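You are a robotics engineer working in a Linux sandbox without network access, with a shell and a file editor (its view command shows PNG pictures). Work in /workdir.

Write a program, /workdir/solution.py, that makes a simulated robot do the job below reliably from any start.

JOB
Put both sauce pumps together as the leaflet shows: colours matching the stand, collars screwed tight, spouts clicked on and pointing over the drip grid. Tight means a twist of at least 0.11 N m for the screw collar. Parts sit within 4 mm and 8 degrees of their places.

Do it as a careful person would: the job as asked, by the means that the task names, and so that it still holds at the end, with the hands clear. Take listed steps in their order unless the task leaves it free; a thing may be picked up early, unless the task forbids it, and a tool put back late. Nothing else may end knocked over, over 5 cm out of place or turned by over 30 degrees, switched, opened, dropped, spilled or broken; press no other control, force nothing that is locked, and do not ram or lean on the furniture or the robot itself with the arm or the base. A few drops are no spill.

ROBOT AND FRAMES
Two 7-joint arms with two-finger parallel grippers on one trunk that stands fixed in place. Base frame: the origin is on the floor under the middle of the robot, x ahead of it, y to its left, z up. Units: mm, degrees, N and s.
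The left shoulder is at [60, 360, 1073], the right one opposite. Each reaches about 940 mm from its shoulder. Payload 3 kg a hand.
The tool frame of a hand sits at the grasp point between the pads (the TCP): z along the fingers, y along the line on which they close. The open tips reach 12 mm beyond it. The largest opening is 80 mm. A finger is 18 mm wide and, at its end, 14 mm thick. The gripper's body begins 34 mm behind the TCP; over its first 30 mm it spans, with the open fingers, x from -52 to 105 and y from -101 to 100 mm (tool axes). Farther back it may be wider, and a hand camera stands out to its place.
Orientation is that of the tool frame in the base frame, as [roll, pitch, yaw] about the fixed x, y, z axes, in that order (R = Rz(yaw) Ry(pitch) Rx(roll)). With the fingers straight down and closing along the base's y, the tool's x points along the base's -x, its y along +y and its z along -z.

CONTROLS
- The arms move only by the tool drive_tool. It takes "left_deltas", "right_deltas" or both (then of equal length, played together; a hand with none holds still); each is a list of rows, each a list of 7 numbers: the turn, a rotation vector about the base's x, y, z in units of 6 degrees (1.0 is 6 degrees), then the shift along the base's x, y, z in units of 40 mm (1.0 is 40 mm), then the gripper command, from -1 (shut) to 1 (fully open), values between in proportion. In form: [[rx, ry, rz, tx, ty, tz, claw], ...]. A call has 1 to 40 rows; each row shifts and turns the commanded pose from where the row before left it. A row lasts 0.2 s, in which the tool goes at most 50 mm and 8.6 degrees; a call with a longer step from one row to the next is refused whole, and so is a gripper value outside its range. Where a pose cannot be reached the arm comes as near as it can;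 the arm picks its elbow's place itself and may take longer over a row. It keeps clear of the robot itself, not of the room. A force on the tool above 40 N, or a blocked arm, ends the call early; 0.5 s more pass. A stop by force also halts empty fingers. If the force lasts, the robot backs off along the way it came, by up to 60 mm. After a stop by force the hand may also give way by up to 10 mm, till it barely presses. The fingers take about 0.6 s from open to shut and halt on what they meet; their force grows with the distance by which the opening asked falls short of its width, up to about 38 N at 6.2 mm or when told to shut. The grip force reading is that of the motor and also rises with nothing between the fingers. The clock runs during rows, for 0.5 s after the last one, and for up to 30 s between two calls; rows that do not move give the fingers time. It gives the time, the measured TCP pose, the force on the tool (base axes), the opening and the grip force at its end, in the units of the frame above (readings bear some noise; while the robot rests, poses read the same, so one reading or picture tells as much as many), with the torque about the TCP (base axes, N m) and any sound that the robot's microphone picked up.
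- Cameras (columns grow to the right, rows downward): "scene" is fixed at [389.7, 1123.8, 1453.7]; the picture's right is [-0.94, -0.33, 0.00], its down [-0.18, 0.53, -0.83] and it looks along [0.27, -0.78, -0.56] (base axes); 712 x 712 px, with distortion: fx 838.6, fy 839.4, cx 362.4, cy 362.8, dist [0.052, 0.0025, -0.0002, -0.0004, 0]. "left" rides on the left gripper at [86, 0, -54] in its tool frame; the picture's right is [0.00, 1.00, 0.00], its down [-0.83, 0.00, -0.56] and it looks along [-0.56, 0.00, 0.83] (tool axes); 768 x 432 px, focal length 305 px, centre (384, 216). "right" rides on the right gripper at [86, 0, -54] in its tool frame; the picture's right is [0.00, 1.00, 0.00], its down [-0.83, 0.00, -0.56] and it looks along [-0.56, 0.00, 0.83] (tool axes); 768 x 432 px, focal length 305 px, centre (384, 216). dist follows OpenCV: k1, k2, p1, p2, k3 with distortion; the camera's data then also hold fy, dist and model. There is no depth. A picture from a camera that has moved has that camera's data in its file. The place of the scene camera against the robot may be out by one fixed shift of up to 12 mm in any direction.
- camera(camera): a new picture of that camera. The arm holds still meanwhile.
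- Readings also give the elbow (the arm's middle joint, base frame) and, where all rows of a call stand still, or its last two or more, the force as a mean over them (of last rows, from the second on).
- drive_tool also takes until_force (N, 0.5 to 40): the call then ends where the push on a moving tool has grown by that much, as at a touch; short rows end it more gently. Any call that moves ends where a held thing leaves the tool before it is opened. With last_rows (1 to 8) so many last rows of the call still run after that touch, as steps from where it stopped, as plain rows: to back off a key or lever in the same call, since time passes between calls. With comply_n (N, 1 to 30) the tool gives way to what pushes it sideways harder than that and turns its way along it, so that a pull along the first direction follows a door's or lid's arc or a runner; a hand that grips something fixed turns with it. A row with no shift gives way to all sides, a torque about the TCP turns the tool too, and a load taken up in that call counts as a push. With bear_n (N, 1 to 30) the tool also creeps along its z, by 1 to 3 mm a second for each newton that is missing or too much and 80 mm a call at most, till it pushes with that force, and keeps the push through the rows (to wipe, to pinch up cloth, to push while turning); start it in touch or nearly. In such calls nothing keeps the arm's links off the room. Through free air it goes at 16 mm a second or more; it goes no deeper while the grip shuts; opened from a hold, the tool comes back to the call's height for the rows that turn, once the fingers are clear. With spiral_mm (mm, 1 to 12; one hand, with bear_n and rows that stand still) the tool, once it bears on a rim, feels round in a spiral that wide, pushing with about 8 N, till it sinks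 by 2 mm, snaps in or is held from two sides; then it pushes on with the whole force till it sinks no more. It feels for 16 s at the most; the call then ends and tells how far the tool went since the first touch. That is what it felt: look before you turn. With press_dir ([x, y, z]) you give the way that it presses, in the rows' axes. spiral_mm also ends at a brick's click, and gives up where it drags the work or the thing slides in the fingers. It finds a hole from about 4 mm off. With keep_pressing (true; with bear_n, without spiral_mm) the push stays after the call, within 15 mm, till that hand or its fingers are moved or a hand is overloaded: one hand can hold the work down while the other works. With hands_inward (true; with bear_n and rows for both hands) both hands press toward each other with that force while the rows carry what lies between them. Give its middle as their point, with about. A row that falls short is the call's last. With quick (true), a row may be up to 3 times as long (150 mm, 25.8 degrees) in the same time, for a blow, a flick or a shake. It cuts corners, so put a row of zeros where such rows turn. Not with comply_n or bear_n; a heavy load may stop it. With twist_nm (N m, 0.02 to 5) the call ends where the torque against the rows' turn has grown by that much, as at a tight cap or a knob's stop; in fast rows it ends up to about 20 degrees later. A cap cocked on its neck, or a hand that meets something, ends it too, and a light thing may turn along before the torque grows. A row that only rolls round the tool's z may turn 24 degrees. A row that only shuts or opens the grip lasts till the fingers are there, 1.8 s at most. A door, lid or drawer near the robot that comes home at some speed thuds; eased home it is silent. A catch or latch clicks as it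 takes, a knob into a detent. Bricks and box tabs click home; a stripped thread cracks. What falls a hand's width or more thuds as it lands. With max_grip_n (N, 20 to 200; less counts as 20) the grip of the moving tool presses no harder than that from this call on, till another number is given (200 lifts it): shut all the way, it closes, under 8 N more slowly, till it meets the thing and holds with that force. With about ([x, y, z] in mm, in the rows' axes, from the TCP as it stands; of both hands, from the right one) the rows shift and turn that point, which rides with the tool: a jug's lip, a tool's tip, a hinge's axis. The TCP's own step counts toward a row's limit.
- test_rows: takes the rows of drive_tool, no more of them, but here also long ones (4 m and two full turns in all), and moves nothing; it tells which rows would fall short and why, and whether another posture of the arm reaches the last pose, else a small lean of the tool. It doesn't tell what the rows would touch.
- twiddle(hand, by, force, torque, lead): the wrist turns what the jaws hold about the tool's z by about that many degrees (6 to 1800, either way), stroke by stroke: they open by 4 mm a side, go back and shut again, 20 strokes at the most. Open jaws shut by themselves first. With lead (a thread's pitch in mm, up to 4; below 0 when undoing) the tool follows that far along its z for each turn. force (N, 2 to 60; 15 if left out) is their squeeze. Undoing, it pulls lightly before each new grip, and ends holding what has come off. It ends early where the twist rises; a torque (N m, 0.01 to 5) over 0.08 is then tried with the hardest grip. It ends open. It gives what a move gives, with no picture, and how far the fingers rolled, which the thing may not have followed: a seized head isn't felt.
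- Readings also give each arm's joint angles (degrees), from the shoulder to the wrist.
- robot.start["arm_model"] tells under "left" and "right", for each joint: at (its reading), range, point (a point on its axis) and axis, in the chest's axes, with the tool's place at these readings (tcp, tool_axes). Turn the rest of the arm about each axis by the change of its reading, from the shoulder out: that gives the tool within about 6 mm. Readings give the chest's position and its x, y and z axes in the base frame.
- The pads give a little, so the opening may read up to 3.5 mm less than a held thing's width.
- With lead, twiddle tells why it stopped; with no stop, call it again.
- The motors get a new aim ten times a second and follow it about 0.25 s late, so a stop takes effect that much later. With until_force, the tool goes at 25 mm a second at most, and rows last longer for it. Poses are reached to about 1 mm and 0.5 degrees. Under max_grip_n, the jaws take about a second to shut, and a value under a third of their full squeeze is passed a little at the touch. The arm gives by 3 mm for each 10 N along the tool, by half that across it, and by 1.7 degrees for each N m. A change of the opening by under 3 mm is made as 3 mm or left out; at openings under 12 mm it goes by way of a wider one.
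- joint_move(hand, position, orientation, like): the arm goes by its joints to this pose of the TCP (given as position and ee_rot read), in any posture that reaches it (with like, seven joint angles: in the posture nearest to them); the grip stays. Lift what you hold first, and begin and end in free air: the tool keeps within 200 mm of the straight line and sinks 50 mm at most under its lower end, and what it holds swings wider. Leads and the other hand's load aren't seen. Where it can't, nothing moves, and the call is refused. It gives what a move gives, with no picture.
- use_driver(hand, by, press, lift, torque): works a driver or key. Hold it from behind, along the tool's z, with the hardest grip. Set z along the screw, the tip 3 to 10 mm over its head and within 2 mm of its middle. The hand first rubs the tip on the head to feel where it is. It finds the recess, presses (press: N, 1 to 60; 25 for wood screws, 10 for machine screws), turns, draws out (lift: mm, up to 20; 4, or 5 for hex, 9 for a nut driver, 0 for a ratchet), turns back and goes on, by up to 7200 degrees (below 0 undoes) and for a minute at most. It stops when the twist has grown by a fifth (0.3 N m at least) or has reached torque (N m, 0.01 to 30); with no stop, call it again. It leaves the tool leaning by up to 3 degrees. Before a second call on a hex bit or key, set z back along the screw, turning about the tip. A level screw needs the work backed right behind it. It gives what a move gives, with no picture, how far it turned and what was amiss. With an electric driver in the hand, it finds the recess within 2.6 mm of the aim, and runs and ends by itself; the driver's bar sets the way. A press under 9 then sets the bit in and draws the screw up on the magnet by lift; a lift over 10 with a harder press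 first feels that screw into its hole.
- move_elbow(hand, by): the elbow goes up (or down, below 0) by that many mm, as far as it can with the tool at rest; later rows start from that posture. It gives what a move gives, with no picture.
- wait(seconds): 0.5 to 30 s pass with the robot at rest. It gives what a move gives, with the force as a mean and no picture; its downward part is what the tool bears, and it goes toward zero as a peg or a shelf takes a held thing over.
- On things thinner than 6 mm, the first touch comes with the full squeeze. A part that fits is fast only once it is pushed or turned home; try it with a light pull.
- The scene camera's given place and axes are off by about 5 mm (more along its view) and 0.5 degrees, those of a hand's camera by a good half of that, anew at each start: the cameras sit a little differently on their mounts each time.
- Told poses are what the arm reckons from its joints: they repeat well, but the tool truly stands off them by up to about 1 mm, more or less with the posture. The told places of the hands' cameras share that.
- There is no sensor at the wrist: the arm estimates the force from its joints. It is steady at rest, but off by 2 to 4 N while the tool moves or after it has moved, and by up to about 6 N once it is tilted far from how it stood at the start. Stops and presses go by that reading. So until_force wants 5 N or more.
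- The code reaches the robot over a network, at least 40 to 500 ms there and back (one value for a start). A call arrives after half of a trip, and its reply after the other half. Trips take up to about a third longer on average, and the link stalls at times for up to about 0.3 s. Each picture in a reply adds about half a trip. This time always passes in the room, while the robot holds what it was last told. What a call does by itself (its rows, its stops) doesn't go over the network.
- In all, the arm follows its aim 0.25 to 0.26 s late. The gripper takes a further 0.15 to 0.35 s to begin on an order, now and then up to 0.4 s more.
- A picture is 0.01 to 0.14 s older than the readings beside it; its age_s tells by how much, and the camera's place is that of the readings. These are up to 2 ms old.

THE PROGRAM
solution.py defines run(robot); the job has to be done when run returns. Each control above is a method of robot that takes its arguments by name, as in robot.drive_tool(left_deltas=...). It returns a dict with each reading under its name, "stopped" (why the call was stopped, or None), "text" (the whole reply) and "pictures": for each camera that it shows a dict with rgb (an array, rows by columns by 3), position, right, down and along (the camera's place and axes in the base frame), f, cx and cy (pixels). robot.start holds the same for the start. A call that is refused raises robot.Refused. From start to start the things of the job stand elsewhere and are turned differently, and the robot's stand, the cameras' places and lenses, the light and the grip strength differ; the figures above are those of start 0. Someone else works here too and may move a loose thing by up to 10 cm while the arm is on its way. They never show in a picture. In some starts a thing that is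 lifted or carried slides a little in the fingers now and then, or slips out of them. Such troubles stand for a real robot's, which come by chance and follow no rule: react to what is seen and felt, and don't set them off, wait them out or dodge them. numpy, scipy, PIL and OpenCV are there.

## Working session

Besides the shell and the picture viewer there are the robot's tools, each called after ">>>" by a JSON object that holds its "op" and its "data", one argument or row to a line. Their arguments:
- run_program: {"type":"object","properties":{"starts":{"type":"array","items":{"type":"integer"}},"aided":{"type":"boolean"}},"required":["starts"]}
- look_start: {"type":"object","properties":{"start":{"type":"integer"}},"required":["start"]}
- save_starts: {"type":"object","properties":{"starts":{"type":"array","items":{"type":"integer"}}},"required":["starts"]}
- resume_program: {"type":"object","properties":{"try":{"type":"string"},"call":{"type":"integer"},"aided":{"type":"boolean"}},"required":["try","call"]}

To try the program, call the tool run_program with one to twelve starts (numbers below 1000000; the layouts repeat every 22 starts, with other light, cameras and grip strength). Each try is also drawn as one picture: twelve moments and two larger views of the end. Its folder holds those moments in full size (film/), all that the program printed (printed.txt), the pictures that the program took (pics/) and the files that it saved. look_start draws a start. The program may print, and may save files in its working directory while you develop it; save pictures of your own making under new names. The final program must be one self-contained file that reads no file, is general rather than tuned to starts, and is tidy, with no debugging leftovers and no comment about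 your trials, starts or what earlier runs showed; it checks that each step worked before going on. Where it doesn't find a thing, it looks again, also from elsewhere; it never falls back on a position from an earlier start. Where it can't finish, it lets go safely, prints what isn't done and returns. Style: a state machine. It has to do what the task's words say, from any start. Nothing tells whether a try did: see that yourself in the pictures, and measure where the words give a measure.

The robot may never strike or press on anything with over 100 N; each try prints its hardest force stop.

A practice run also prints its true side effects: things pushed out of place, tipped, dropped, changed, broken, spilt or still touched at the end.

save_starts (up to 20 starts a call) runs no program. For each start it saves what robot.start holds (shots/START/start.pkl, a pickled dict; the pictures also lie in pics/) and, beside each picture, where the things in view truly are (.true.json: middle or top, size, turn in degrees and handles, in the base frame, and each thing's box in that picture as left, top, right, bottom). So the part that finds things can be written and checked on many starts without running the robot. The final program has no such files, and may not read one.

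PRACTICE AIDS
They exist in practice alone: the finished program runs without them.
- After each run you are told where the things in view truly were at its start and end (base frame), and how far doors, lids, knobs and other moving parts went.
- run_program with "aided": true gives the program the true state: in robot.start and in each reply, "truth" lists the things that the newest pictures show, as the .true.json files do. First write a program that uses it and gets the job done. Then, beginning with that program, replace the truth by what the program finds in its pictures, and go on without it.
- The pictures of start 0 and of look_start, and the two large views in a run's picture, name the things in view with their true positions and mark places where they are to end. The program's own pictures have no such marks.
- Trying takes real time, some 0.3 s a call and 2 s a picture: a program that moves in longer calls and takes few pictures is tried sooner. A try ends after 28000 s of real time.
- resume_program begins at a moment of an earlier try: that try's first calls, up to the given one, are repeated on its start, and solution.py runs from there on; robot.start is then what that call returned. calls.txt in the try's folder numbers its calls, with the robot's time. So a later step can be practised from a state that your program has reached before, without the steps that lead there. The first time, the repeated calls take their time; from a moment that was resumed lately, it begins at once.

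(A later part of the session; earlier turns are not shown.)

```bash
cd /workdir && cat src/i_scene.py src/j_arm.py
```

```text
# --------------------------------------------------------------------------
# What the robot knows of the table
# --------------------------------------------------------------------------

PUMP_NAMES = ("sesame oil", "soy sauce")


class Part(Thing):
    def __init__(self, kind, pose):
        super().__init__(kind.shape, pose)
        self.kind = kind
        self.fast = False

    def taking_cost(self, obstacles):
        holds = Holds(self.kind, self.kind.grips, self.pose, Surroundings(obstacles))
        return (holds.best + [grip.cost for grip in self.kind.grips]).min()

    def settle(self, ground):
        """Sets a part that all but stands upright on the ground exactly so; tells whether it did."""
        up = Z if self.pose.axis[2] > 0 or self.kind is BALLS else -Z
        pose = self.pose.turned(align(self.pose.axis, up), self.middle)
        corners = pose(self.shape.corners)
        height = corners[:, 2].min() - np.median(ground.under(corners))
        if self.kind is BALLS:
            self.pose = pose
        if np.radians(angle_between(self.pose.axis, up)) * self.shape.radius < 2 and abs(height) < 2.5:
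            self.pose = pose.shifted(-height * Z)
            return True
        return False


class Pump:
    def __init__(self, stand, x):
        self.stand, self.x = stand, x
        self.parts = {}

    def shown(self):
        return [part for part in self.parts.values() if not part.kind.hidden]

    def seat(self, height):
        """The upright pose at this height on the pump's axis, as its barrel, its jar or its pocket gives it."""
        pocket = self.stand.pose @ Pose((self.x, POCKET_Y, height))
        for part in [self.parts[kind] for kind in (BARRELS, *JARS) if kind in self.parts][:1]:
            yaw = wrap(2 * heading(part.pose.R[:, 0] @ pocket.R)) / 2
            return Pose((*top_of(part)[:2], pocket.p[2]), turn(Z, yaw) @ pocket.R)
        return pocket

    def mouth(self, height):
        """Like the seat, but above the plunger's stem once that stands there, since it may lean."""
        seat = self.seat(height)
        if PLUNGERS in self.parts:
            seat.p[:2] = top_of(self.parts[PLUNGERS])[:2]
        return seat

    def way_in(self, kind):
        """The way of a part's foot from just over the mouth till it is let go or must have touched."""
        depth = kind.entry - kind.release
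        if PLUNGERS in self.parts:
            return [self.mouth(kind.entry + 3).p, self.mouth(kind.entry - 0.45 * depth).p,
                    self.seat(kind.entry - 0.85 * depth).p, self.seat(kind.release - 5).p]
        return [self.seat(kind.entry + 3).p, self.seat(kind.release - (0 if kind.hidden else 5)).p]

    def height_of(self, part):
        return part.pose.p[2] - self.stand.pose.p[2]

    def spout_error(self, spout):
        """By how many degrees the spout has to be turned to point over the drip grid."""
        return wrap(heading(self.stand.pose.R[:, 0]) - heading(spout.pose.R[:, 0]))


def top_of(part):
    return part.pose(part.shape.corners[:, 2].max() * Z)


class Scene:
    def __init__(self):
        self.table = self.stand = None
        self.racks, self.leaflets, self.pumps, self.loose = [], [], [], []

    def assembly(self):
        """The stand and the parts that show on it."""
        return [self.stand] + [part for pump in self.pumps for part in pump.shown()] if self.stand else []

    def things(self, without=None):
        return [thing for thing in self.racks + self.leaflets + self.assembly() + self.loose if thing is not without]

    def forget(self, part):
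        self.loose = [other for other in self.loose if other is not part]
        for pump in self.pumps:
            pump.parts = {kind: other for kind, other in pump.parts.items() if other is not part}

    def ground(self):
        return Relief(self.racks + self.assembly())

    def bounds(self):
        return self.table.min(0)[:2], self.table.max(0)[:2]

    def furnish(self, views):
        """Finds the table, the racks, the stand and the leaflet, and calibrates the cameras on them."""
        self.table = find_table(open_colours(views, []))
        if self.table is None:
            raise Setback("the table is not to be seen")
        pictures = open_colours(views, [], self.table)
        corrections = list({view.mount: None for view in views}) + [view.drift for view in views]
        for _ in range(3):
            racks = [find_rack(pictures, RACK_LOOK, place)
                     for place in likely_places(RACK_LOOK, pictures, *self.bounds(), 2)]
            stands = [recognise(STAND_LOOK, place, pictures, racks, Relief([]))
                      for place in likely_places(STAND_LOOK, pictures, *self.bounds(), 3)]
            found = racks + sorted(stands, key=Thing.merit)[-1:]
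            fit([Freedom([thing], LEVEL) for thing in found], views, found, (8, 5, 3, 2), corrections)
            log("furniture", [round(edge_support(thing, views, found) or 0, 2) for thing in found], [c.pose.p for c in corrections[:2]])
            if len(found) == 3 and min(edge_support(thing, views, found) or 0 for thing in found) > 0.55:
                break
        else:
            raise Setback("the racks and the stand are not clearly seen")
        self.racks, self.stand = racks, found[-1]
        self.leaflets = list(filter(None, [find_leaflet(open_colours(views, [self.stand]))]))
        self.pumps = [Pump(self.stand, x) for x in span(POCKET_X)]

    def refine(self, part, views):
        """Fits a loose part to close views; tells whether the last view bears it out."""
        things, ground = self.things(), self.ground()
        if part.kind is BALLS:
            middle, contrast = ball_blob(open_colours(views[-1:], self.things(without=part)[len(self.racks):]), part.middle)
            part.pose = part.pose.shifted(middle - part.middle)
            log("   ->", part, contrast, views[-1])
            return contrast > 0.12
        if not part.settle(ground):
            fit([Freedom([part], (3, 3, 1, 3, 3, 4))], views, things, (8, 5, 3, 2))
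        if part.settle(ground):
            fit([Freedom([part], LEVEL)], views, things, (8, 5, 3, 2))
        support = edge_support(part, views[-1:], things)
        log("   ->", part, support, likeness_of(part.kind.look, part.pose, open_colours(views[-1:], [])), views[-1])
        return support is None or support > 0.45

    def track(self, views, carried=()):
        """Fits the stand, then what has play on it, to close views; tells whether they bear it out."""
        things, assembly = self.things() + list(carried), self.assembly()
        poses = [thing.pose for thing in assembly]
        freedom = Freedom(assembly, (3, 3, 0.7, 0.001, 0.001, 1.5))
        freedom.move(np.array([0, 0, TABLE - self.stand.pose.p[2], 0, 0, 0]))
        fit([freedom], views, things, (8, 5, 3, 2))
        support = edge_support(self.stand, views, things)
        log("track", self.stand.pose.p, heading(self.stand.pose.R[:, 0]), support)
        if support is not None and support < 0.35:
            for thing, pose in zip(assembly, poses):
                thing.pose = pose
            return False
        for pump in self.pumps:
            if pump.shown():
                fit([Freedom(pump.shown(), (0.7, 0.7, 0.01, 0.001, 0.001, 1))], views, things, (3, 2))
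            if PLUNGERS in pump.parts:
                plunger = pump.parts[PLUNGERS]
                fit([Freedom([plunger], (0.01, 0.01, 0.01, 2, 2, 0.01), Pose(plunger.pose(8 * Z)))],
                    views, things, (6, 4, 3, 2))
        return True

    def follow(self, part, view):
        """Fits a held part to the picture if it has plainly slid down or turned between the fingers."""
        if part.kind is BALLS:
            return
        things, slid, closing = self.things(), Part(part.kind, part.pose), view.tool.R[:, 1]
        level = unit(np.cross(closing, Z))
        frame = Pose(view.tool.p, np.column_stack([level, closing, np.cross(level, closing)]))
        fit([Freedom([slid], (0.5, 0.3, 4, 0.3, 4, 0.3), frame)], [view], things, (12, 8, 5, 3, 2))
        distance = np.linalg.norm(slid.pose(part.shape.corners) - part.pose(part.shape.corners), axis=1).mean()
        before, after = (edge_support(each, [view], things) or 0 for each in (part, slid))
        log("follow", distance, before, after, frame.local(slid.middle) - frame.local(part.middle), rotation_vector(frame.R.T @ slid.pose.R @ part.pose.R.T @ frame.R))
        if distance > 2.5 and after > max(before + 0.12, 0.5):
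            log("SLID")
            part.pose = slid.pose

    def seated(self, part, pump, views):
        """Fits a part on its pump to close views; tells whether it sits in its place."""
        kind, things = part.kind, self.things(without=part)
        trials = [Part(kind, part.pose.shifted((height - pump.height_of(part)) * Z))
                  for height in np.arange(kind.home, kind.release + 4, 4)]
        for trial in trials:
            fit([Freedom([trial], (1.5, 1.5, 1.5, 2, 2, 4))], views, things, (8, 5, 3, 2))
            trial.support = edge_support(trial, views, things) or 0
        best = max(trials, key=Thing.merit)
        pocket = self.stand.pose.local(best.pose.p) - (pump.x, POCKET_Y, 0)
        log("inspect", best, best.support, pocket, pump.spout_error(best), *views)
        if best.support < 0.5 or np.linalg.norm(pocket[:2]) > 5 or not kind.home - 3 < pocket[2] < kind.release + 3:
            return False
        part.pose = best.pose
        return True

    def find_stand(self, views):
        """Finds the stand anew, with all that is on it; tells whether it did."""
        pictures = open_colours(views, self.leaflets, self.table)
        stands = [recognise(STAND_LOOK, place, pictures, self.racks, Relief([]))
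                  for place in likely_places(STAND_LOOK, pictures, *self.bounds(), 3)]
        for stand in sorted(stands, key=Thing.merit)[-1:]:
            motion = stand.pose @ self.stand.pose.inverse()
            for thing in self.assembly():
                thing.pose = motion @ thing.pose
        return self.track(views)

    def foreseen(self, kind):
        """The parts that will stand on the pumps when the kind's turn comes."""
        return [Part(each, pump.seat(each.release)) for step in LEAFLET_STEPS[:kind.step]
                for each, pump in zip(step, self.pumps)]

    def plan(self, part, pump, shunned=(), fitting=True):
        kind, things = part.kind, self.things(without=part)
        now = Surroundings(things)
        later = now if fitting else Surroundings(things + self.foreseen(kind))
        return plan_transfer(part, now, pump.seat(kind.release), later, self.table, shunned, fitting)

    def plan_aside(self, part, shunned=()):
        pump = self.pumps[LEAFLET_STEPS[part.kind.step].index(part.kind)]
        return self.plan(part, pump, shunned, fitting=False)

    def next_transfer(self, parts, pump, shunned):
        """Frees what the pumps would hem in; else brings one of the parts on; else clears what blocks them."""
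        early = [part for part in self.loose if parts[0].kind in JARS and part.kind not in JARS and self.hemmed_in(part)]
        for plans in ((self.plan_aside(part, shunned) for part in early),
                      (self.plan(part, pump, shunned) for part in parts),
                      (self.plan_aside(other, shunned) for part in parts for other in self.blockers(part))):
            possible = [plan for plan in plans if np.isfinite(plan.cost)]
            if possible:
                return min(possible, key=lambda plan: plan.cost)
        return None

    def hemmed_in(self, part):
        """Whether the part will be much harder to take once the pumps have grown to its step."""
        staying = self.racks + [self.stand] + [other for other in self.loose
                                               if other is not part and other.kind.step >= part.kind.step]
        return part.taking_cost(staying + self.foreseen(part.kind)) > part.taking_cost(staying) + STOPOVER_COST

    def blockers(self, part):
        """The loose parts without any one of which the part could be taken."""
        things = self.things(without=part)
        if np.isfinite(part.taking_cost(things)):
            return []
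        return [other for other in self.loose if 0 < np.linalg.norm(other.middle - part.middle) < 200
                and np.isfinite(part.taking_cost([thing for thing in things if thing is not other]))]

    def missing(self, kind):
        """How many parts of the kind are neither fitted nor known to lie on the table."""
        needed = sum(kind is each and kind not in pump.parts
                     for step in LEAFLET_STEPS for each, pump in zip(step, self.pumps))
        return needed - sum(part.kind is kind for part in self.loose)

    def find(self, kind, views):
        """Looks for the kind's missing parts; gives the likeliest place of one that stays missing."""
        ground, hint = self.ground(), None
        for _ in range(3):
            if not self.missing(kind):
                break
            pictures = open_colours(views, self.leaflets + self.assembly() + self.loose, self.table)
            places = likely_places(kind.look, pictures, *self.bounds(), self.missing(kind) + 2)
            found = [recognise(kind.look, place, pictures, self.things(), ground) for place in places]
            for thing in sorted(found, key=Thing.merit, reverse=True):
                distinct = all(np.linalg.norm(thing.middle - part.middle) > 0.7 * kind.shape.radius
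                               for part in self.loose if part.kind is kind)
                if distinct and self.missing(kind) and convincing(kind, thing):
                    self.loose.append(Part(kind, thing.pose))
                    self.loose[-1].settle(ground)
                    log("found", self.loose[-1], thing.support, thing.likeness)
                elif distinct and hint is None:
                    hint = thing.middle
                    log("hint", kind.name, hint, thing.support, thing.likeness)
        return hint


def convincing(kind, thing):
    support, likeness = (0.48, 0.42) if kind is BALLS else (0.58, 0.2)
    return thing.support >= support and thing.likeness >= likeness


# --------------------------------------------------------------------------
# One arm with its gripper and camera
# --------------------------------------------------------------------------

TOUCH_FORCE = 6
PARKING = {"left": Pose((430, 650, 1030), turn(Z, 30) @ DOWN), "right": Pose((430, -650, 1030), turn(Z, -30) @ DOWN)}


class Arm:
    def __init__(self, robot, hand):
        self.robot, self.hand, self.reply = robot, hand, robot.start
        self.camera_in_tool = self.pose.inverse() @ camera_pose(robot.start["pictures"][hand])
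        self.mount = Correction([3, 3, 5, 0.3, 0.3, 0.3])
        self.opening = WIDE_OPEN
        self.snaps = 0

    def reading(self, name):
        return np.array(self.reply[f"{self.hand}_{name}"], float)

    @property
    def pose(self):
        return Pose(self.reading("position"),
                    Rotation.from_euler("xyz", self.reading("ee_rot"), degrees=True).as_matrix())

    @property
    def joints(self):
        return self.reading("joint angles")

    @property
    def gap(self):
        return float(self.reading("finger_gap"))

    def call(self, control, **arguments):
        """Gives an order; tells whether it ran to its end."""
        try:
            self.reply = control(**arguments)
        except self.robot.Refused as refusal:
            raise Refusal(f"the {self.hand} arm refused an order: {refusal}") from refusal
        self.snaps += "snap" in self.reply["text"]
        return not self.reply["stopped"]

    def look(self):
        picture = self.robot.camera(camera=self.hand)["pictures"][self.hand]
        return View(picture, self.mount, self.camera_in_tool, self.gap)

    def slide(self, shift, spin=np.zeros(3), step=12, **options):
        count = int(np.clip(np.ceil(max(np.linalg.norm(shift) / step, np.linalg.norm(spin) / 4)), 1, 40))
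        row = np.r_[spin / count / 6, shift / count / 40, self.opening / 40 - 1].tolist()
        return self.call(self.robot.drive_tool, **{f"{self.hand}_deltas": [row] * count}, **options)

    def move(self, target, **options):
        start = self.pose
        return self.slide(target.p - start.p, rotation_vector(target.R @ start.R.T), **options)

    def approach(self, target):
        """Moves slowly, stopping at a touch; tells whether the target was reached."""
        for _ in range(2):
            self.move(target, step=5, until_force=TOUCH_FORCE)
            log("  approach", self.pose.p - target.p, self.reading("contact_force"), self.reply["stopped"])
            if np.linalg.norm(self.pose.p - target.p) < 2:
                return True
        return False

    def lower(self, shifts):
        """Goes down by the shifts in turn. One touch may be a graze; the second ends the way."""
        touches = 0
        for shift in shifts:
            while touches < 2:
                height = self.pose.p[2]
                if self.slide(shift, step=4, until_force=TOUCH_FORCE):
                    break
                log("  touch", self.pose.p, self.reading("contact_force"))
                touches += 1
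                shift = shift * max(1 - (self.pose.p[2] - height) / shift[2], 0.1)

    def grip(self, opening, force=25):
        self.opening = min(opening, WIDE_OPEN)
        self.slide(np.zeros(3), max_grip_n=force)

    def twiddle(self, degrees, torque, pitch):
        """Turns what lies between the fingers; tells whether the twist rose to the torque."""
        self.call(self.robot.twiddle, hand=self.hand, by=degrees, force=20, torque=torque,
                  lead=float(np.sign(degrees)) * pitch)
        return "torque asked" in self.reply["text"]

    def within_reach(self, pose):
        """The pose, drawn toward the shoulder as far as it takes, and the joint angles for it."""
        inward = unit((SHOULDERS[self.hand] - pose.p) * (1, 1, 0))
        for pull in range(0, 200, 10):
            joints = posture(self.hand, pose.shifted(pull * inward))
            if joints is not None:
                return pose.shifted(pull * inward), joints
        raise Setback(f"the {self.hand} arm does not reach that far")

    def swing(self, goal, splits=3):
        """Goes to the joint angles, in shorter legs where the arm refuses the whole way."""
        _, _, _, (place,), (rotation,) = forward(self.hand, goal[None])
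        angles = Rotation.from_matrix(rotation).as_euler("xyz", degrees=True)
        try:
            return self.call(self.robot.joint_move, hand=self.hand, position=place.tolist(),
                             orientation=angles.tolist(), like=goal.tolist())
        except Refusal:
            log("  refused", splits, self.joints, goal)
            if not splits:
                raise
        return self.swing((self.joints + goal) / 2, splits - 1) and self.swing(goal, splits - 1)

    def travel(self, target, surroundings, load=np.zeros((0, 3))):
        """Goes to the target over the top of all things; load holds the corners of what the hand carries."""
        points = np.vstack([finger_points(self.gap), PALM, load])
        level, arrived = CRUISE, True
        for _ in range(6):
            lows = [pose(points)[:, 2].min() for pose in (self.pose, target)]
            if lows[0] < level - 5:
                arrived = self.move(self.within_reach(self.pose.shifted((level - lows[0]) * Z))[0], step=20)
            end, joints = self.within_reach(target.shifted(max(level - lows[1], 0) * Z))
            room = surroundings.path_room(self.hand, self.joints, joints, points)
            if room > 10 or not arrived:
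                break
            level = max(level, min(lows)) + 16 - room
        else:
            raise Setback(f"the {self.hand} arm finds no free way")
        arrived = arrived and self.swing(joints)
        log("  travel", self.hand, end.p, level, self.joints, np.abs(self.joints - joints).max(), self.reply["stopped"])
        if arrived and np.linalg.norm(self.pose.p - target.p) > 4:
            arrived = self.move(target)
        if not arrived:
            raise Setback(f"the {self.hand} arm was stopped on its way")

    def park(self, surroundings):
        if np.linalg.norm(self.pose.p - PARKING[self.hand].p) > 20:
            self.travel(PARKING[self.hand], surroundings)
```

```bash
cd /workdir && cat src/k_job.py dev.py build.py; cat tmp/lg.sh tmp/crop.py tmp/ov.py
```

```text
# --------------------------------------------------------------------------
# The job, as a state machine: each state is a method that returns the next
# --------------------------------------------------------------------------

SURVEY_HEIGHT = TABLE + 260
SURVEY = {"right": [(620, 100, 0), (620, -100, 0), (620, -300, 0), (770, -250, 0), (740, 0, 0), (700, 80, -90),
                    (750, -100, -90), (750, -290, 90), (740, -60, 90), (760, -120, 180)],
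          "left": [(620, 700, 0), (770, 620, 0), (770, 380, 0), (620, 480, 0), (620, 240, 0), (750, 320, 90),
                   (720, 90, 90), (760, 330, -90), (750, 700, -90), (790, 500, 180), (790, 230, 180)]}
BACK_OFF = 25
AIM_OFFSETS = ((0, 0), (0, 0), (1.6, 0), (-1.6, 0), (0, 1.6), (0, -1.6))
TIGHTENING_HEIGHT, THREAD_PITCH, TIGHTENING_TORQUE = 138, 3, 0.2
TIGHTENING_TURNS = (360, 360, 360, 120, 120, 120, 120, 120)
CLICK_FORCES = (27, 34)
MOST_SETBACKS = 14


def backed_off(tool):
    return tool.shifted(-BACK_OFF * tool.axis)


class Job:
    def __init__(self, robot):
        self.arms = {hand: Arm(robot, hand) for hand in HANDS}
        self.arm = self.arms["left"]
        self.scene = Scene()
        self.steps = [(kind, index) for step in LEAFLET_STEPS for index, kind in enumerate(step)] + [(SPOUTS[0], 0)]
        self.hints, self.stand_lost = {}, False
        self.transfer = self.held = None
        self.shunned, self.counts = [], collections.Counter()

    def run(self):
        state = self.survey
        while state:
            log("STATE", state.__name__, self.steps[0][0].name if self.steps else "")
            try:
                state = state()
            except Setback as setback:
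                print("Setback:", setback)
                log("SETBACK", setback)
                self.counts["setbacks"] += 1
                state = self.recover if self.counts["setbacks"] <= MOST_SETBACKS else self.give_up

    # ----- looking

    @property
    def kind(self):
        return self.steps[0][0]

    @property
    def pump(self):
        return self.scene.pumps[self.steps[0][1]]

    def surroundings(self, without=None):
        return Surroundings(self.scene.things(without))

    def use(self, hand):
        """Makes the hand the working one, with the other out of its way."""
        if self.arm.hand != hand:
            self.arm.park(self.surroundings())
        self.arm = self.arms[hand]

    def views_from(self, poses):
        surroundings, views = self.surroundings(), []
        for pose in poses:
            self.arm.travel(pose, surroundings, self.load())
            if self.held is None and self.arm.opening < WIDE_OPEN:
                self.arm.grip(WIDE_OPEN)
            views.append(self.arm.look())
        return views

    def sweep(self):
        """Pictures of the whole table, from stations that shift a little after each setback."""
        views = []
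        shift = RANDOM.uniform(-30, 10, 3) * min(self.counts["setbacks"], 1)
        for hand, stations in SURVEY.items():
            self.use(hand)
            views += self.views_from(Pose(shift + (x, y, SURVEY_HEIGHT), turn(Z, yaw) @ DOWN) for x, y, yaw in stations)
        return views

    def look_at(self, target, distance, count, overhead=False):
        if self.held is None:
            self.use(nearest_hand(target))
        poses = viewpoints(self.arm, target, distance, count, self.surroundings(), overhead)
        return self.views_from(poses)

    def watch_stand(self, views):
        if not self.scene.track(views, [] if self.held is None else [self.transfer.part]):
            self.stand_lost = True
            raise Setback("the stand is no longer where it was")

    def lose(self, part, reason):
        """Forgets where a part is, so that it will be sought near its last place."""
        self.scene.forget(part)
        self.hints[part.kind] = part.middle
        raise Setback(f"the {part.kind.name} {reason}")

    # ----- holding

    def grasp(self, part, grip, tool, opening):
        """Comes down on a part, correcting the aim by two pictures, and closes the fingers on it."""
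        arm, surroundings = self.arm, self.surroundings(without=part)
        part.pose = tool @ grip.pose.inverse()
        views = self.views_from([tool.shifted(hover_rise(part.kind, part.pose) * Z)])
        if not self.scene.refine(part, views):
            self.lose(part, "is no longer where it was")
        arm.opening = opening
        arm.move(backed_off(surroundings.lifted(part.pose @ grip.pose, opening)).shifted(22 * Z))
        if not self.scene.refine(part, views + [arm.look()]):
            self.lose(part, "is no longer where it was")
        tool = surroundings.lifted(part.pose @ grip.pose, opening)
        if not (arm.approach(backed_off(tool)) and arm.approach(tool.shifted(-6 * tool.axis)) and arm.approach(tool)):
            self.miss(part, opening, "could not be reached")
        arm.grip(0, 200 if part.kind in SPOUTS else 25)
        log("closed", arm.gap, grip.width)
        if not -4.5 < arm.gap - grip.width < 2.5:
            self.miss(part, opening, "was not gripped as planned")
        held = arm.pose.inverse() @ part.pose
        pinch = held @ grip.pose
        self.held = held.turned(align(pinch.R[:, 1], Y), pinch.p).shifted(-pinch.p[1] * Y)

    def miss(self, part, opening, reason):
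        self.shunned.append((self.arm.hand, self.arm.pose.R))
        self.withdraw(opening)
        self.lose(part, reason)

    def withdraw(self, opening):
        self.arm.grip(opening)
        self.held = None
        self.arm.move(backed_off(self.arm.pose), step=6)
        self.arm.slide(25 * Z)

    def load(self):
        return np.zeros((0, 3)) if self.held is None else self.held(self.transfer.part.shape.corners)

    def feel_load(self):
        part = self.transfer.part
        part.pose = self.arm.pose @ self.held
        if self.arm.gap < self.transfer.grip.width - 5:
            self.held = None
            self.lose(part, "slipped out of the fingers")

    def see_load(self):
        """Takes a picture and follows in it how the part sits between the fingers."""
        self.feel_load()
        part, view = self.transfer.part, self.arm.look()
        part.pose = view.tool @ self.held
        log("load", LoadProbe(part, view, self.held, self.scene.things()))
        self.scene.follow(part, view)
        self.held = view.tool.inverse() @ part.pose
        return view

    def actual_grip(self):
        return self.transfer.grip._replace(pose=self.held.inverse())

    def tool_for(self, target):
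        """The tool's pose that brings the held part to an upright target by the least turn."""
        rotation = (self.arm.pose @ self.held).R
        rotation = align(rotation[:, 2], Z) @ rotation
        if self.kind.period:
            fold = 360 / self.kind.period
            rotation = turn(Z, wrap(fold * (heading(target.R[:, 0]) - heading(rotation[:, 0]))) / fold) @ rotation
        return Pose(target.p, rotation) @ self.held.inverse()

    def click_on(self, spout):
        """Presses the held spout down till its catch snaps, and takes the push off again."""
        arm, start = self.arm, self.arm.pose
        for force in CLICK_FORCES:
            if not arm.snaps:
                arm.slide(-22 * Z, step=2, until_force=force)
                log("pressed", force, arm.pose.p - start.p, arm.reading("contact_force"), arm.snaps, arm.reply["stopped"])
                arm.move(start.shifted(-1.0 * Z), step=3)
        spout.fast = arm.snaps > 0

    # ----- states

    def survey(self):
        views = self.sweep()
        self.scene.furnish(views)
        for kind in SEARCH_ORDER:
            hint = self.scene.find(kind, views)
            if self.scene.missing(kind):
                self.hints[kind] = hint
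        return self.choose

    def search(self):
        kind, place = self.hints.popitem()
        views = []
        if place is not None:
            views = self.look_at(np.append(place[:2], MAT), 290, 4)
            self.scene.find(kind, views)
        if self.scene.missing(kind):
            self.scene.find(kind, views + self.sweep())
        return self.choose

    def seek_stand(self):
        if not self.scene.find_stand(self.look_at(self.scene.stand.middle, 340, 4)):
            raise Setback("the stand is not to be seen")
        self.stand_lost = False
        return self.recover

    def choose(self):
        scene = self.scene
        if self.hints:
            return self.search
        if not self.steps:
            return self.finish
        if self.kind in self.pump.parts:
            return self.inspect_bore if self.kind.hidden else self.inspect
        parts = [part for part in scene.loose if part.kind is self.kind]
        if not parts:
            self.hints[self.kind] = None
            raise Setback(f"no {self.kind.name} is to be found")
        self.transfer = scene.next_transfer(parts, self.pump, self.shunned)
        if self.transfer is None:
            self.lose(parts[0], "can't be taken where it lies")
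        log("plan", self.transfer.part, self.transfer.hand, self.transfer.cost, self.transfer.grip.pose.p, angle_between(-self.transfer.grip.pose.axis, Z), angle_between(-self.transfer.tool.axis, Z), self.transfer.opening, self.transfer.stopover and self.transfer.stopover.p)
        return self.pick

    def pick(self):
        _, part, hand, grip, tool, opening, stopover = self.transfer
        self.use(hand)
        self.grasp(part, grip, tool, opening)
        self.scene.forget(part)
        self.see_load()
        rise = hover_rise(part.kind, part.pose)
        for shift, step in ((12, 6), (rise - 12, 18)):
            self.arm.slide(shift * Z, step=step)
            self.feel_load()
        return self.put_aside if stopover else self.fit_part

    def put_aside(self):
        arm, part, surroundings = self.arm, self.transfer.part, self.surroundings()
        self.counts["setbacks"] += 0.5
        choices = [self.transfer.stopover] if self.transfer.stopover else stopovers(part.kind, surroundings, self.scene.table)
        self.transfer = self.transfer._replace(stopover=None)
        holds = min((Holds(part.kind, [self.actual_grip()], pose, surroundings) for pose in choices),
                    key=lambda each: each.cost(arm.hand), default=None)
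        if holds is None or not np.isfinite(holds.cost(arm.hand)):
            raise Setback(f"the {part.kind.name} can't be put down there")
        tool, opening = holds.choice(arm.hand)
        rest = tool @ self.held
        arm.travel(tool.shifted(hover_rise(part.kind, rest) * Z), surroundings, self.load())
        for height in (25, 6):
            self.see_load()
            arm.move(rest.shifted(height * Z) @ self.held.inverse(), step=height / 2)
        self.feel_load()
        arm.slide(-14 * Z, step=3, until_force=TOUCH_FORCE)
        self.feel_load()
        log("put down", part.pose.p - rest.p, arm.reading("contact_force"), arm.reply["stopped"])
        self.withdraw(opening)
        part.settle(self.scene.ground())
        self.scene.loose.append(part)
        return self.choose

    def fit_part(self):
        arm, kind, pump, part = self.arm, self.kind, self.pump, self.transfer.part
        surroundings = self.surroundings()
        holds = min(seatings(kind, [self.actual_grip()], pump.seat(kind.release), surroundings),
                    key=lambda each: each.cost(arm.hand))
        if not np.isfinite(holds.cost(arm.hand)):
            return self.put_aside
        tool, opening = holds.choice(arm.hand)
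        swivel = pump.seat(kind.release).inverse() @ holds.pose
        aside = turn(Z, heading(tool.R[:, 1]) - 90)[:, :2] @ AIM_OFFSETS[self.counts["misses"] % len(AIM_OFFSETS)]
        arm.travel(tool.shifted(hover_rise(kind, holds.pose) * Z), surroundings, self.load())
        for height in (28, 10, 3):
            view = self.see_load()
            self.watch_stand([view])
            log("aim", part, view)
            arm.approach(self.tool_for(pump.mouth(kind.entry + height).shifted(aside) @ swivel))
        self.feel_load()
        arm.snaps = 0
        arm.lower(np.diff(pump.way_in(kind), axis=0))
        self.feel_load()
        short = part.pose.p[2] - pump.seat(kind.release).p[2]
        log("inserted", short, arm.reading("contact_force"), arm.reply["stopped"])
        if short > 2.5:
            self.counts["misses"] += 1
            arm.slide((kind.entry - kind.release + 30 - short) * Z, step=8)
            raise Setback(f"the {kind.name} did not go in")
        if kind in SPOUTS:
            self.click_on(part)
        self.withdraw(opening)
        pump.parts[kind] = part
        return self.choose

    def inspect_bore(self):
        kind, pump = self.kind, self.pump
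        views = self.look_at(top_of(pump.parts[BARRELS]), 125, 1, overhead=True)
        self.watch_stand(views)
        log("bore", kind.name, views[0].project(pump.seat(64).p), views[0])
        return self.advance

    def inspect(self):
        kind, pump = self.kind, self.pump
        part = pump.parts[kind]
        views = self.look_at(top_of(part), 170, 2 + self.counts["doubts"])
        self.watch_stand(views)
        if not self.scene.seated(part, pump, views):
            self.counts["doubts"] += 1
            if self.counts["doubts"] % 3 == 0:
                self.lose(part, "is not in its place")
            raise Setback(f"the {kind.name} is not clearly seen in its place")
        log("bore", "empty", pump.seat(64).p, self.look_at(top_of(part), 125, 1, overhead=True)[0]) if kind is BARRELS else None
        if kind is COLLARS and not (part.fast and pump.height_of(part) < kind.home + 3):
            return self.tighten
        if kind in SPOUTS and (abs(pump.spout_error(part)) > 3.5 or not part.fast and not self.counts["adjustments"]):
            return self.adjust_spout
        return self.advance

    def tighten(self):
        """Screws the collar down till the twist rises; one that has jammed high up is first undone."""
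        pump, collar = self.pump, self.pump.parts[COLLARS]
        self.counts["setbacks"] += 2
        self.use(nearest_hand(pump.seat(TIGHTENING_HEIGHT).p))
        arm, tool = self.arm, upright_tool(self.arm.hand, pump.seat(TIGHTENING_HEIGHT).p)
        self.watch_stand(self.views_from([tool.shifted(-55 * tool.axis)]))
        undoing = int(collar.fast) * (1 + round((COLLARS.release - pump.height_of(collar)) / THREAD_PITCH))
        collar.fast = False
        for degrees in (-360,) * undoing + TIGHTENING_TURNS:
            arm.opening = 52
            place = pump.seat(TIGHTENING_HEIGHT + THREAD_PITCH * abs(degrees) / 360).p
            if not arm.approach(Pose(place, align(arm.pose.axis, tool.axis) @ arm.pose.R)):
                raise Setback("the collar could not be reached")
            collar.fast = arm.twiddle(degrees, TIGHTENING_TORQUE * (1 if degrees > 0 else 2), THREAD_PITCH) and degrees > 0
            log("twiddle", arm.pose.p - place, angle_between(arm.pose.axis, -Z), arm.joints, arm.gap, [line for line in arm.reply["text"].split("\n") if not line.startswith(("left", "right", "chest", "clock"))])
            if collar.fast:
                break
        self.withdraw(52)
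        collar.pose, pump.parts[PLUNGERS].pose = pump.seat(COLLARS.home), pump.seat(PLUNGERS.home)
        return self.inspect

    def adjust_spout(self):
        """Takes the spout on its pump again, turns it toward the drip grid and presses it if it has not clicked."""
        pump, spout = self.pump, self.pump.parts[self.kind]
        self.counts["adjustments"] += 1
        self.counts["setbacks"] += 1
        self.use(nearest_hand(top_of(spout)))
        arm, by = self.arm, float(np.clip(pump.spout_error(spout), -95, 95))
        tool = turning_grip(arm.hand, spout.pose, by)
        self.watch_stand(self.views_from([tool.shifted(-55 * tool.axis)]))
        arm.opening = 46
        if not arm.approach(Pose(spout.pose(SPOUT_GRIP_HEIGHT * Z), tool.R)):
            raise Setback(f"the {self.kind.name} could not be reached")
        arm.grip(0, 200)
        arm.slide(np.zeros(3), -by * arm.pose.axis)
        spout.pose = spout.pose.turned(turn(Z, by), spout.pose.p)
        arm.snaps = int(spout.fast)
        self.click_on(spout)
        self.withdraw(46)
        return self.inspect

    def advance(self):
        self.steps.pop(0)
        self.shunned.clear()
        self.counts.clear()
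        return self.choose

    def recover(self):
        if self.held is not None:
            self.feel_load()
        if self.stand_lost:
            return self.seek_stand
        if self.held is not None:
            self.counts["carries"] += 1
            due = self.transfer.part.kind is self.kind and self.counts["carries"] % 4
            return self.fit_part if due else self.put_aside
        return self.choose if self.scene.stand else self.survey

    def give_up(self):
        try:
            if self.held is not None:
                self.put_aside()
            self.arm.park(self.surroundings())
        except Setback:
            if self.held is not None:
                self.arm.lower([-200 * Z])
                self.withdraw(self.arm.gap + 12)
        print("Not done:", ", ".join(dict.fromkeys(f"{kind.name} ({PUMP_NAMES[index]} pump)" for kind, index in self.steps)))

    def finish(self):
        self.arm.park(self.surroundings())
        print("Both pumps are put together.")


def run(robot):
    Job(robot).run()


# ---- development hooks (not in the final build)
import os, pickle, time, traceback
cv2.setNumThreads(1)
np.set_printoptions(precision=1, suppress=True, linewidth=200)
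DEV = dict(job=None, truth=[], n=0, clock=0, pics=0)
_view_init = View.__init__
def _init(self, picture, *a):
    _view_init(self, picture, *a); self.jpg = cv2.imencode('.jpg', picture['rgb'][..., ::-1], [1, 92])[1]; self.number = DEV['pics']; self.truth = DEV['truth']
View.__init__ = _init

def _part(p):
    s = f"{p.kind.name}@{p.middle} T{angle_between(p.pose.axis, Z):.1f}"
    c = [t for t in DEV['truth'] or [] if p.kind.name in t['name']]
    if c:
        t = min(c, key=lambda t: np.linalg.norm(t['centre'] - p.middle))
        s += f" err{p.middle - t['centre']} T{t['tilt']}"
    return s

def _overlay(v):
    job = DEV['job']; things = job.scene.things()
    if job.held is not None: things = things + [job.transfer.part]
    im = cv2.resize(cv2.imdecode(v.jpg, 1), None, fx=2, fy=2, interpolation=cv2.INTER_CUBIC); c = v.camera
    for t in things:
        e = t.pose(t.shape.outline(t.pose.local(c.p))[:, :3]); e = e[v.visible(e, [o for o in things if o is not t])]
        for u in ((v.pixels(c.local(e)) + .5) * 2).astype(int): cv2.circle(im, (int(u[0]), int(u[1])), 1, (255, 255, 0), -1)
    os.makedirs('ov', exist_ok=True); cv2.imwrite(f'ov/{v.number:03d}.jpg', im, [1, 80])
    pickle.dump(dict(things=[(getattr(getattr(t, 'kind', None), 'name', None) or ('stand' if t.shape is STAND else 'leaflet' if t.shape is LEAFLET else f'rack{RACKS.index(t.shape)}'), t.pose.p, t.pose.R) for t in things],
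                     mount=(v.mount.pose.p, v.mount.pose.R), tool=(v.tool.p, v.tool.R), told=(v.told.p, v.told.R), f=v.focus, c=v.centre, gap=v.gap, truth=v.truth, rgb=v.jpg,
                     held=None if job.held is None else (job.held.p, job.held.R), table=job.scene.table), open(f'ov/{v.number:03d}.pkl', 'wb'))
    return f"<{v.number}>"

class LoadProbe:
    def __init__(self, part, view, held, others):
        t = Part(part.kind, view.tool @ held); s0 = edge_support(t, [view], others) or 0
        fit([Freedom([t], (2, 1, 2, 1, 3, 1), view.tool.shifted(t.middle - view.tool.p))], [view], others, (8, 5, 3, 2))
        d = view.tool.local(t.middle) - held(part.shape.middle); r = rotation_vector(view.tool.R.T @ t.pose.R @ held.R.T)
        self.s = f"{_part(part)} sup{s0:.2f}->{edge_support(t, [view], others) or 0:.2f} d{d} r{r} gap{view.gap} {_overlay(view)}"

def log(*args):
    out = []
    for a in args:
        if isinstance(a, Part): out.append(_part(a))
        elif isinstance(a, View): out.append(_overlay(a))
        elif isinstance(a, LoadProbe): out.append(a.s)
        elif isinstance(a, (float, np.floating)): out.append(f"{a:.2f}")
        else: out.append(str(a))
    with open('log.txt', 'a') as f: f.write(f"{DEV['clock']:.0f} #{DEV['n']} " + ' '.join(out) + '\n')

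class _Robot:
    def __init__(self, robot): self._r = robot; self.start = robot.start; self.Refused = robot.Refused
    def __getattr__(self, name):
        def call(**k):
            r = getattr(self._r, name)(**k); DEV['n'] += 1; DEV['clock'] = r.get('clock', DEV['clock'])
            if name == 'camera': DEV['truth'] = r.get('truth'); DEV['pics'] += 1
            for line in r.get('text', '').split('\n'):
                if 'heard' in line: log('   >>', line)
            return r
        return call

def run(robot):
    DEV['job'] = job = Job(_Robot(robot))
    if os.path.exists('/workdir/steps.txt'): job.steps = job.steps[:int(open('/workdir/steps.txt').read())]
    try: job.run()
    except Exception:
        log(traceback.format_exc()); print(traceback.format_exc()[-600:])
    log('cpu', time.process_time())
import glob,sys,re
src=''.join(open(f).read() for f in sorted(glob.glob('/workdir/src/*.py')))
if 'final' in sys.argv:
    src=''.join(l for l in src.splitlines(True) if not re.match(r'\s*log\(',l))
else:
    src="import os; os.environ['OMP_NUM_THREADS']='1'; os.environ['OPENBLAS_NUM_THREADS']='1'\n"+src+open('/workdir/dev.py').read()
compile(src,'solution.py','exec'); open('/workdir/solution.py','w').write(src); print(len(src.splitlines()),'lines')
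#!/bin/bash
# lg.sh run from to
cut -c1-200 /workdir/runs/$1/log.txt | grep -v "${4:-travel\|approach\|STATE\|refine\| aim }" | sed -e 's/stopped in row.*/STOP/' -e 's/  */ /g' -e 's/\[ /[/g' | awk -v a=${2:-0} -v b=${3:-99999} '$1>=a && $1<=b'
import sys,cv2,numpy as np
# crop.py run x0 y0 x1 y1 cols scale ids...   (coordinates in the 1536x864 overlay); id prefixed r = raw
import pickle
run=sys.argv[1]; x0,y0,x1,y1,cols=map(int,sys.argv[2:7]); sc=float(sys.argv[7]); ims=[]
for i in sys.argv[8:]:
    r=run
    if ':' in i: r,i=i.split(':')
    if i[0]=='r':
        im=cv2.resize(cv2.imdecode(pickle.load(open(f'/workdir/runs/{r}/ov/{int(i[1:]):03d}.pkl','rb'))['rgb'],1),None,fx=2,fy=2,interpolation=cv2.INTER_CUBIC)
    else: im=cv2.imread(f'/workdir/runs/{r}/ov/{int(i):03d}.jpg')
    im=cv2.resize(im[y0:y1,x0:x1],None,fx=sc,fy=sc,interpolation=cv2.INTER_AREA if sc<1 else cv2.INTER_CUBIC)
    cv2.putText(im,i,(4,16),0,0.55,(0,255,255),2); ims.append(im)
while len(ims)%cols: ims.append(ims[0]*0)
cv2.imwrite('/workdir/tmp/m.png',np.vstack([np.hstack(ims[i:i+cols]) for i in range(0,len(ims),cols)]))
"""offline access to the overlays' pickles"""
import sys,glob,pickle,re,types,os
os.environ['OMP_NUM_THREADS']='1'; os.environ['OPENBLAS_NUM_THREADS']='1'
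src=''.join(open(f).read() for f in sorted(glob.glob('/workdir/src/*.py')))
def log(*a): pass
exec(compile(src,'src','exec'))
np.set_printoptions(precision=1,suppress=True,linewidth=200)
KINDS={k.name:k for k in SEARCH_ORDER}
def load(run,n):
    d=pickle.load(open(f'/workdir/runs/{run}/ov/{int(n):03d}.pkl','rb'))
    rgb=cv2.imdecode(d['rgb'],1)[...,::-1]
    told,tool=Pose(*d['told']),Pose(*d['tool'])
    pic=dict(rgb=rgb,f=d['f'],cx=d['c'][0]+.5,cy=d['c'][1]+.5,position=told.p,right=told.R[:,0],down=told.R[:,1],along=told.R[:,2])
    m=Correction([3,3,5,.3,.3,.3]); m.pose=Pose(*d['mount'])
    v=View(pic,m,tool.inverse()@told,d['gap']); v.rgb=rgb; v.truth=d['truth']; v.held=d['held'] and Pose(*d['held']); v.table=d['table']
    things=[]
    for name,p,R in d['things']:
        things.append(Part(KINDS[name],Pose(p,R)) if name in KINDS else Thing(dict(stand=STAND,leaflet=LEAFLET,rack0=RACKS[0],rack1=RACKS[1])[name],Pose(p,R)))
    return v,things
def crop(v,point,half=30,size=150,things=(),others=()):
    u=v.project(np.array(point,float)); s=size/(2*half)
    M=np.array([[s,0,size/2-s*u[0]],[0,s,size/2-s*u[1]]],float)
    im=cv2.warpAffine(np.ascontiguousarray(v.rgb[...,::-1]),M,(size,size),flags=cv2.INTER_CUBIC)
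    for t,col in zip(things,[(255,255,0),(0,0,255),(0,255,0)]*5):
        e=t.pose(t.shape.outline(t.pose.local(v.camera.p))[:,:3]); e=e[v.visible(e,[o for o in others if o is not t])]
        for q in v.project(e)@M[:,:2].T+M[:,2]: cv2.circle(im,(int(q[0]+.5),int(q[1]+.5)),0,col,-1)
    return im
def sheet(ims,cols,labels=None):
    ims=list(ims)
    for im,l in zip(ims,labels or []): cv2.putText(im,str(l),(2,11),0,0.38,(0,255,255),1)
    while len(ims)%cols: ims.append(ims[0]*0)
    cv2.imwrite('/workdir/tmp/m.png',np.vstack([np.hstack(ims[i:i+cols]) for i in range(0,len(ims),cols)]))
def lines(pattern,runs):
    for f in sorted(glob.glob(f'/workdir/runs/{runs}/log.txt')):
        for l in open(f):
            if re.search(pattern,l): yield f.split('/')[-2],l,[int(x) for x in re.findall(r'<(\d+)>',l)]
def vec(l,key='@'): return np.array(re.search(re.escape(key)+r'\[([^\]]*)\]',l).group(1).split(),float)
def nearest(things,p,name=None): return min((t for t in things if isinstance(t,Part) and (name is None or t.kind.name==name)),key=lambda t:np.linalg.norm(t.middle-p))
```

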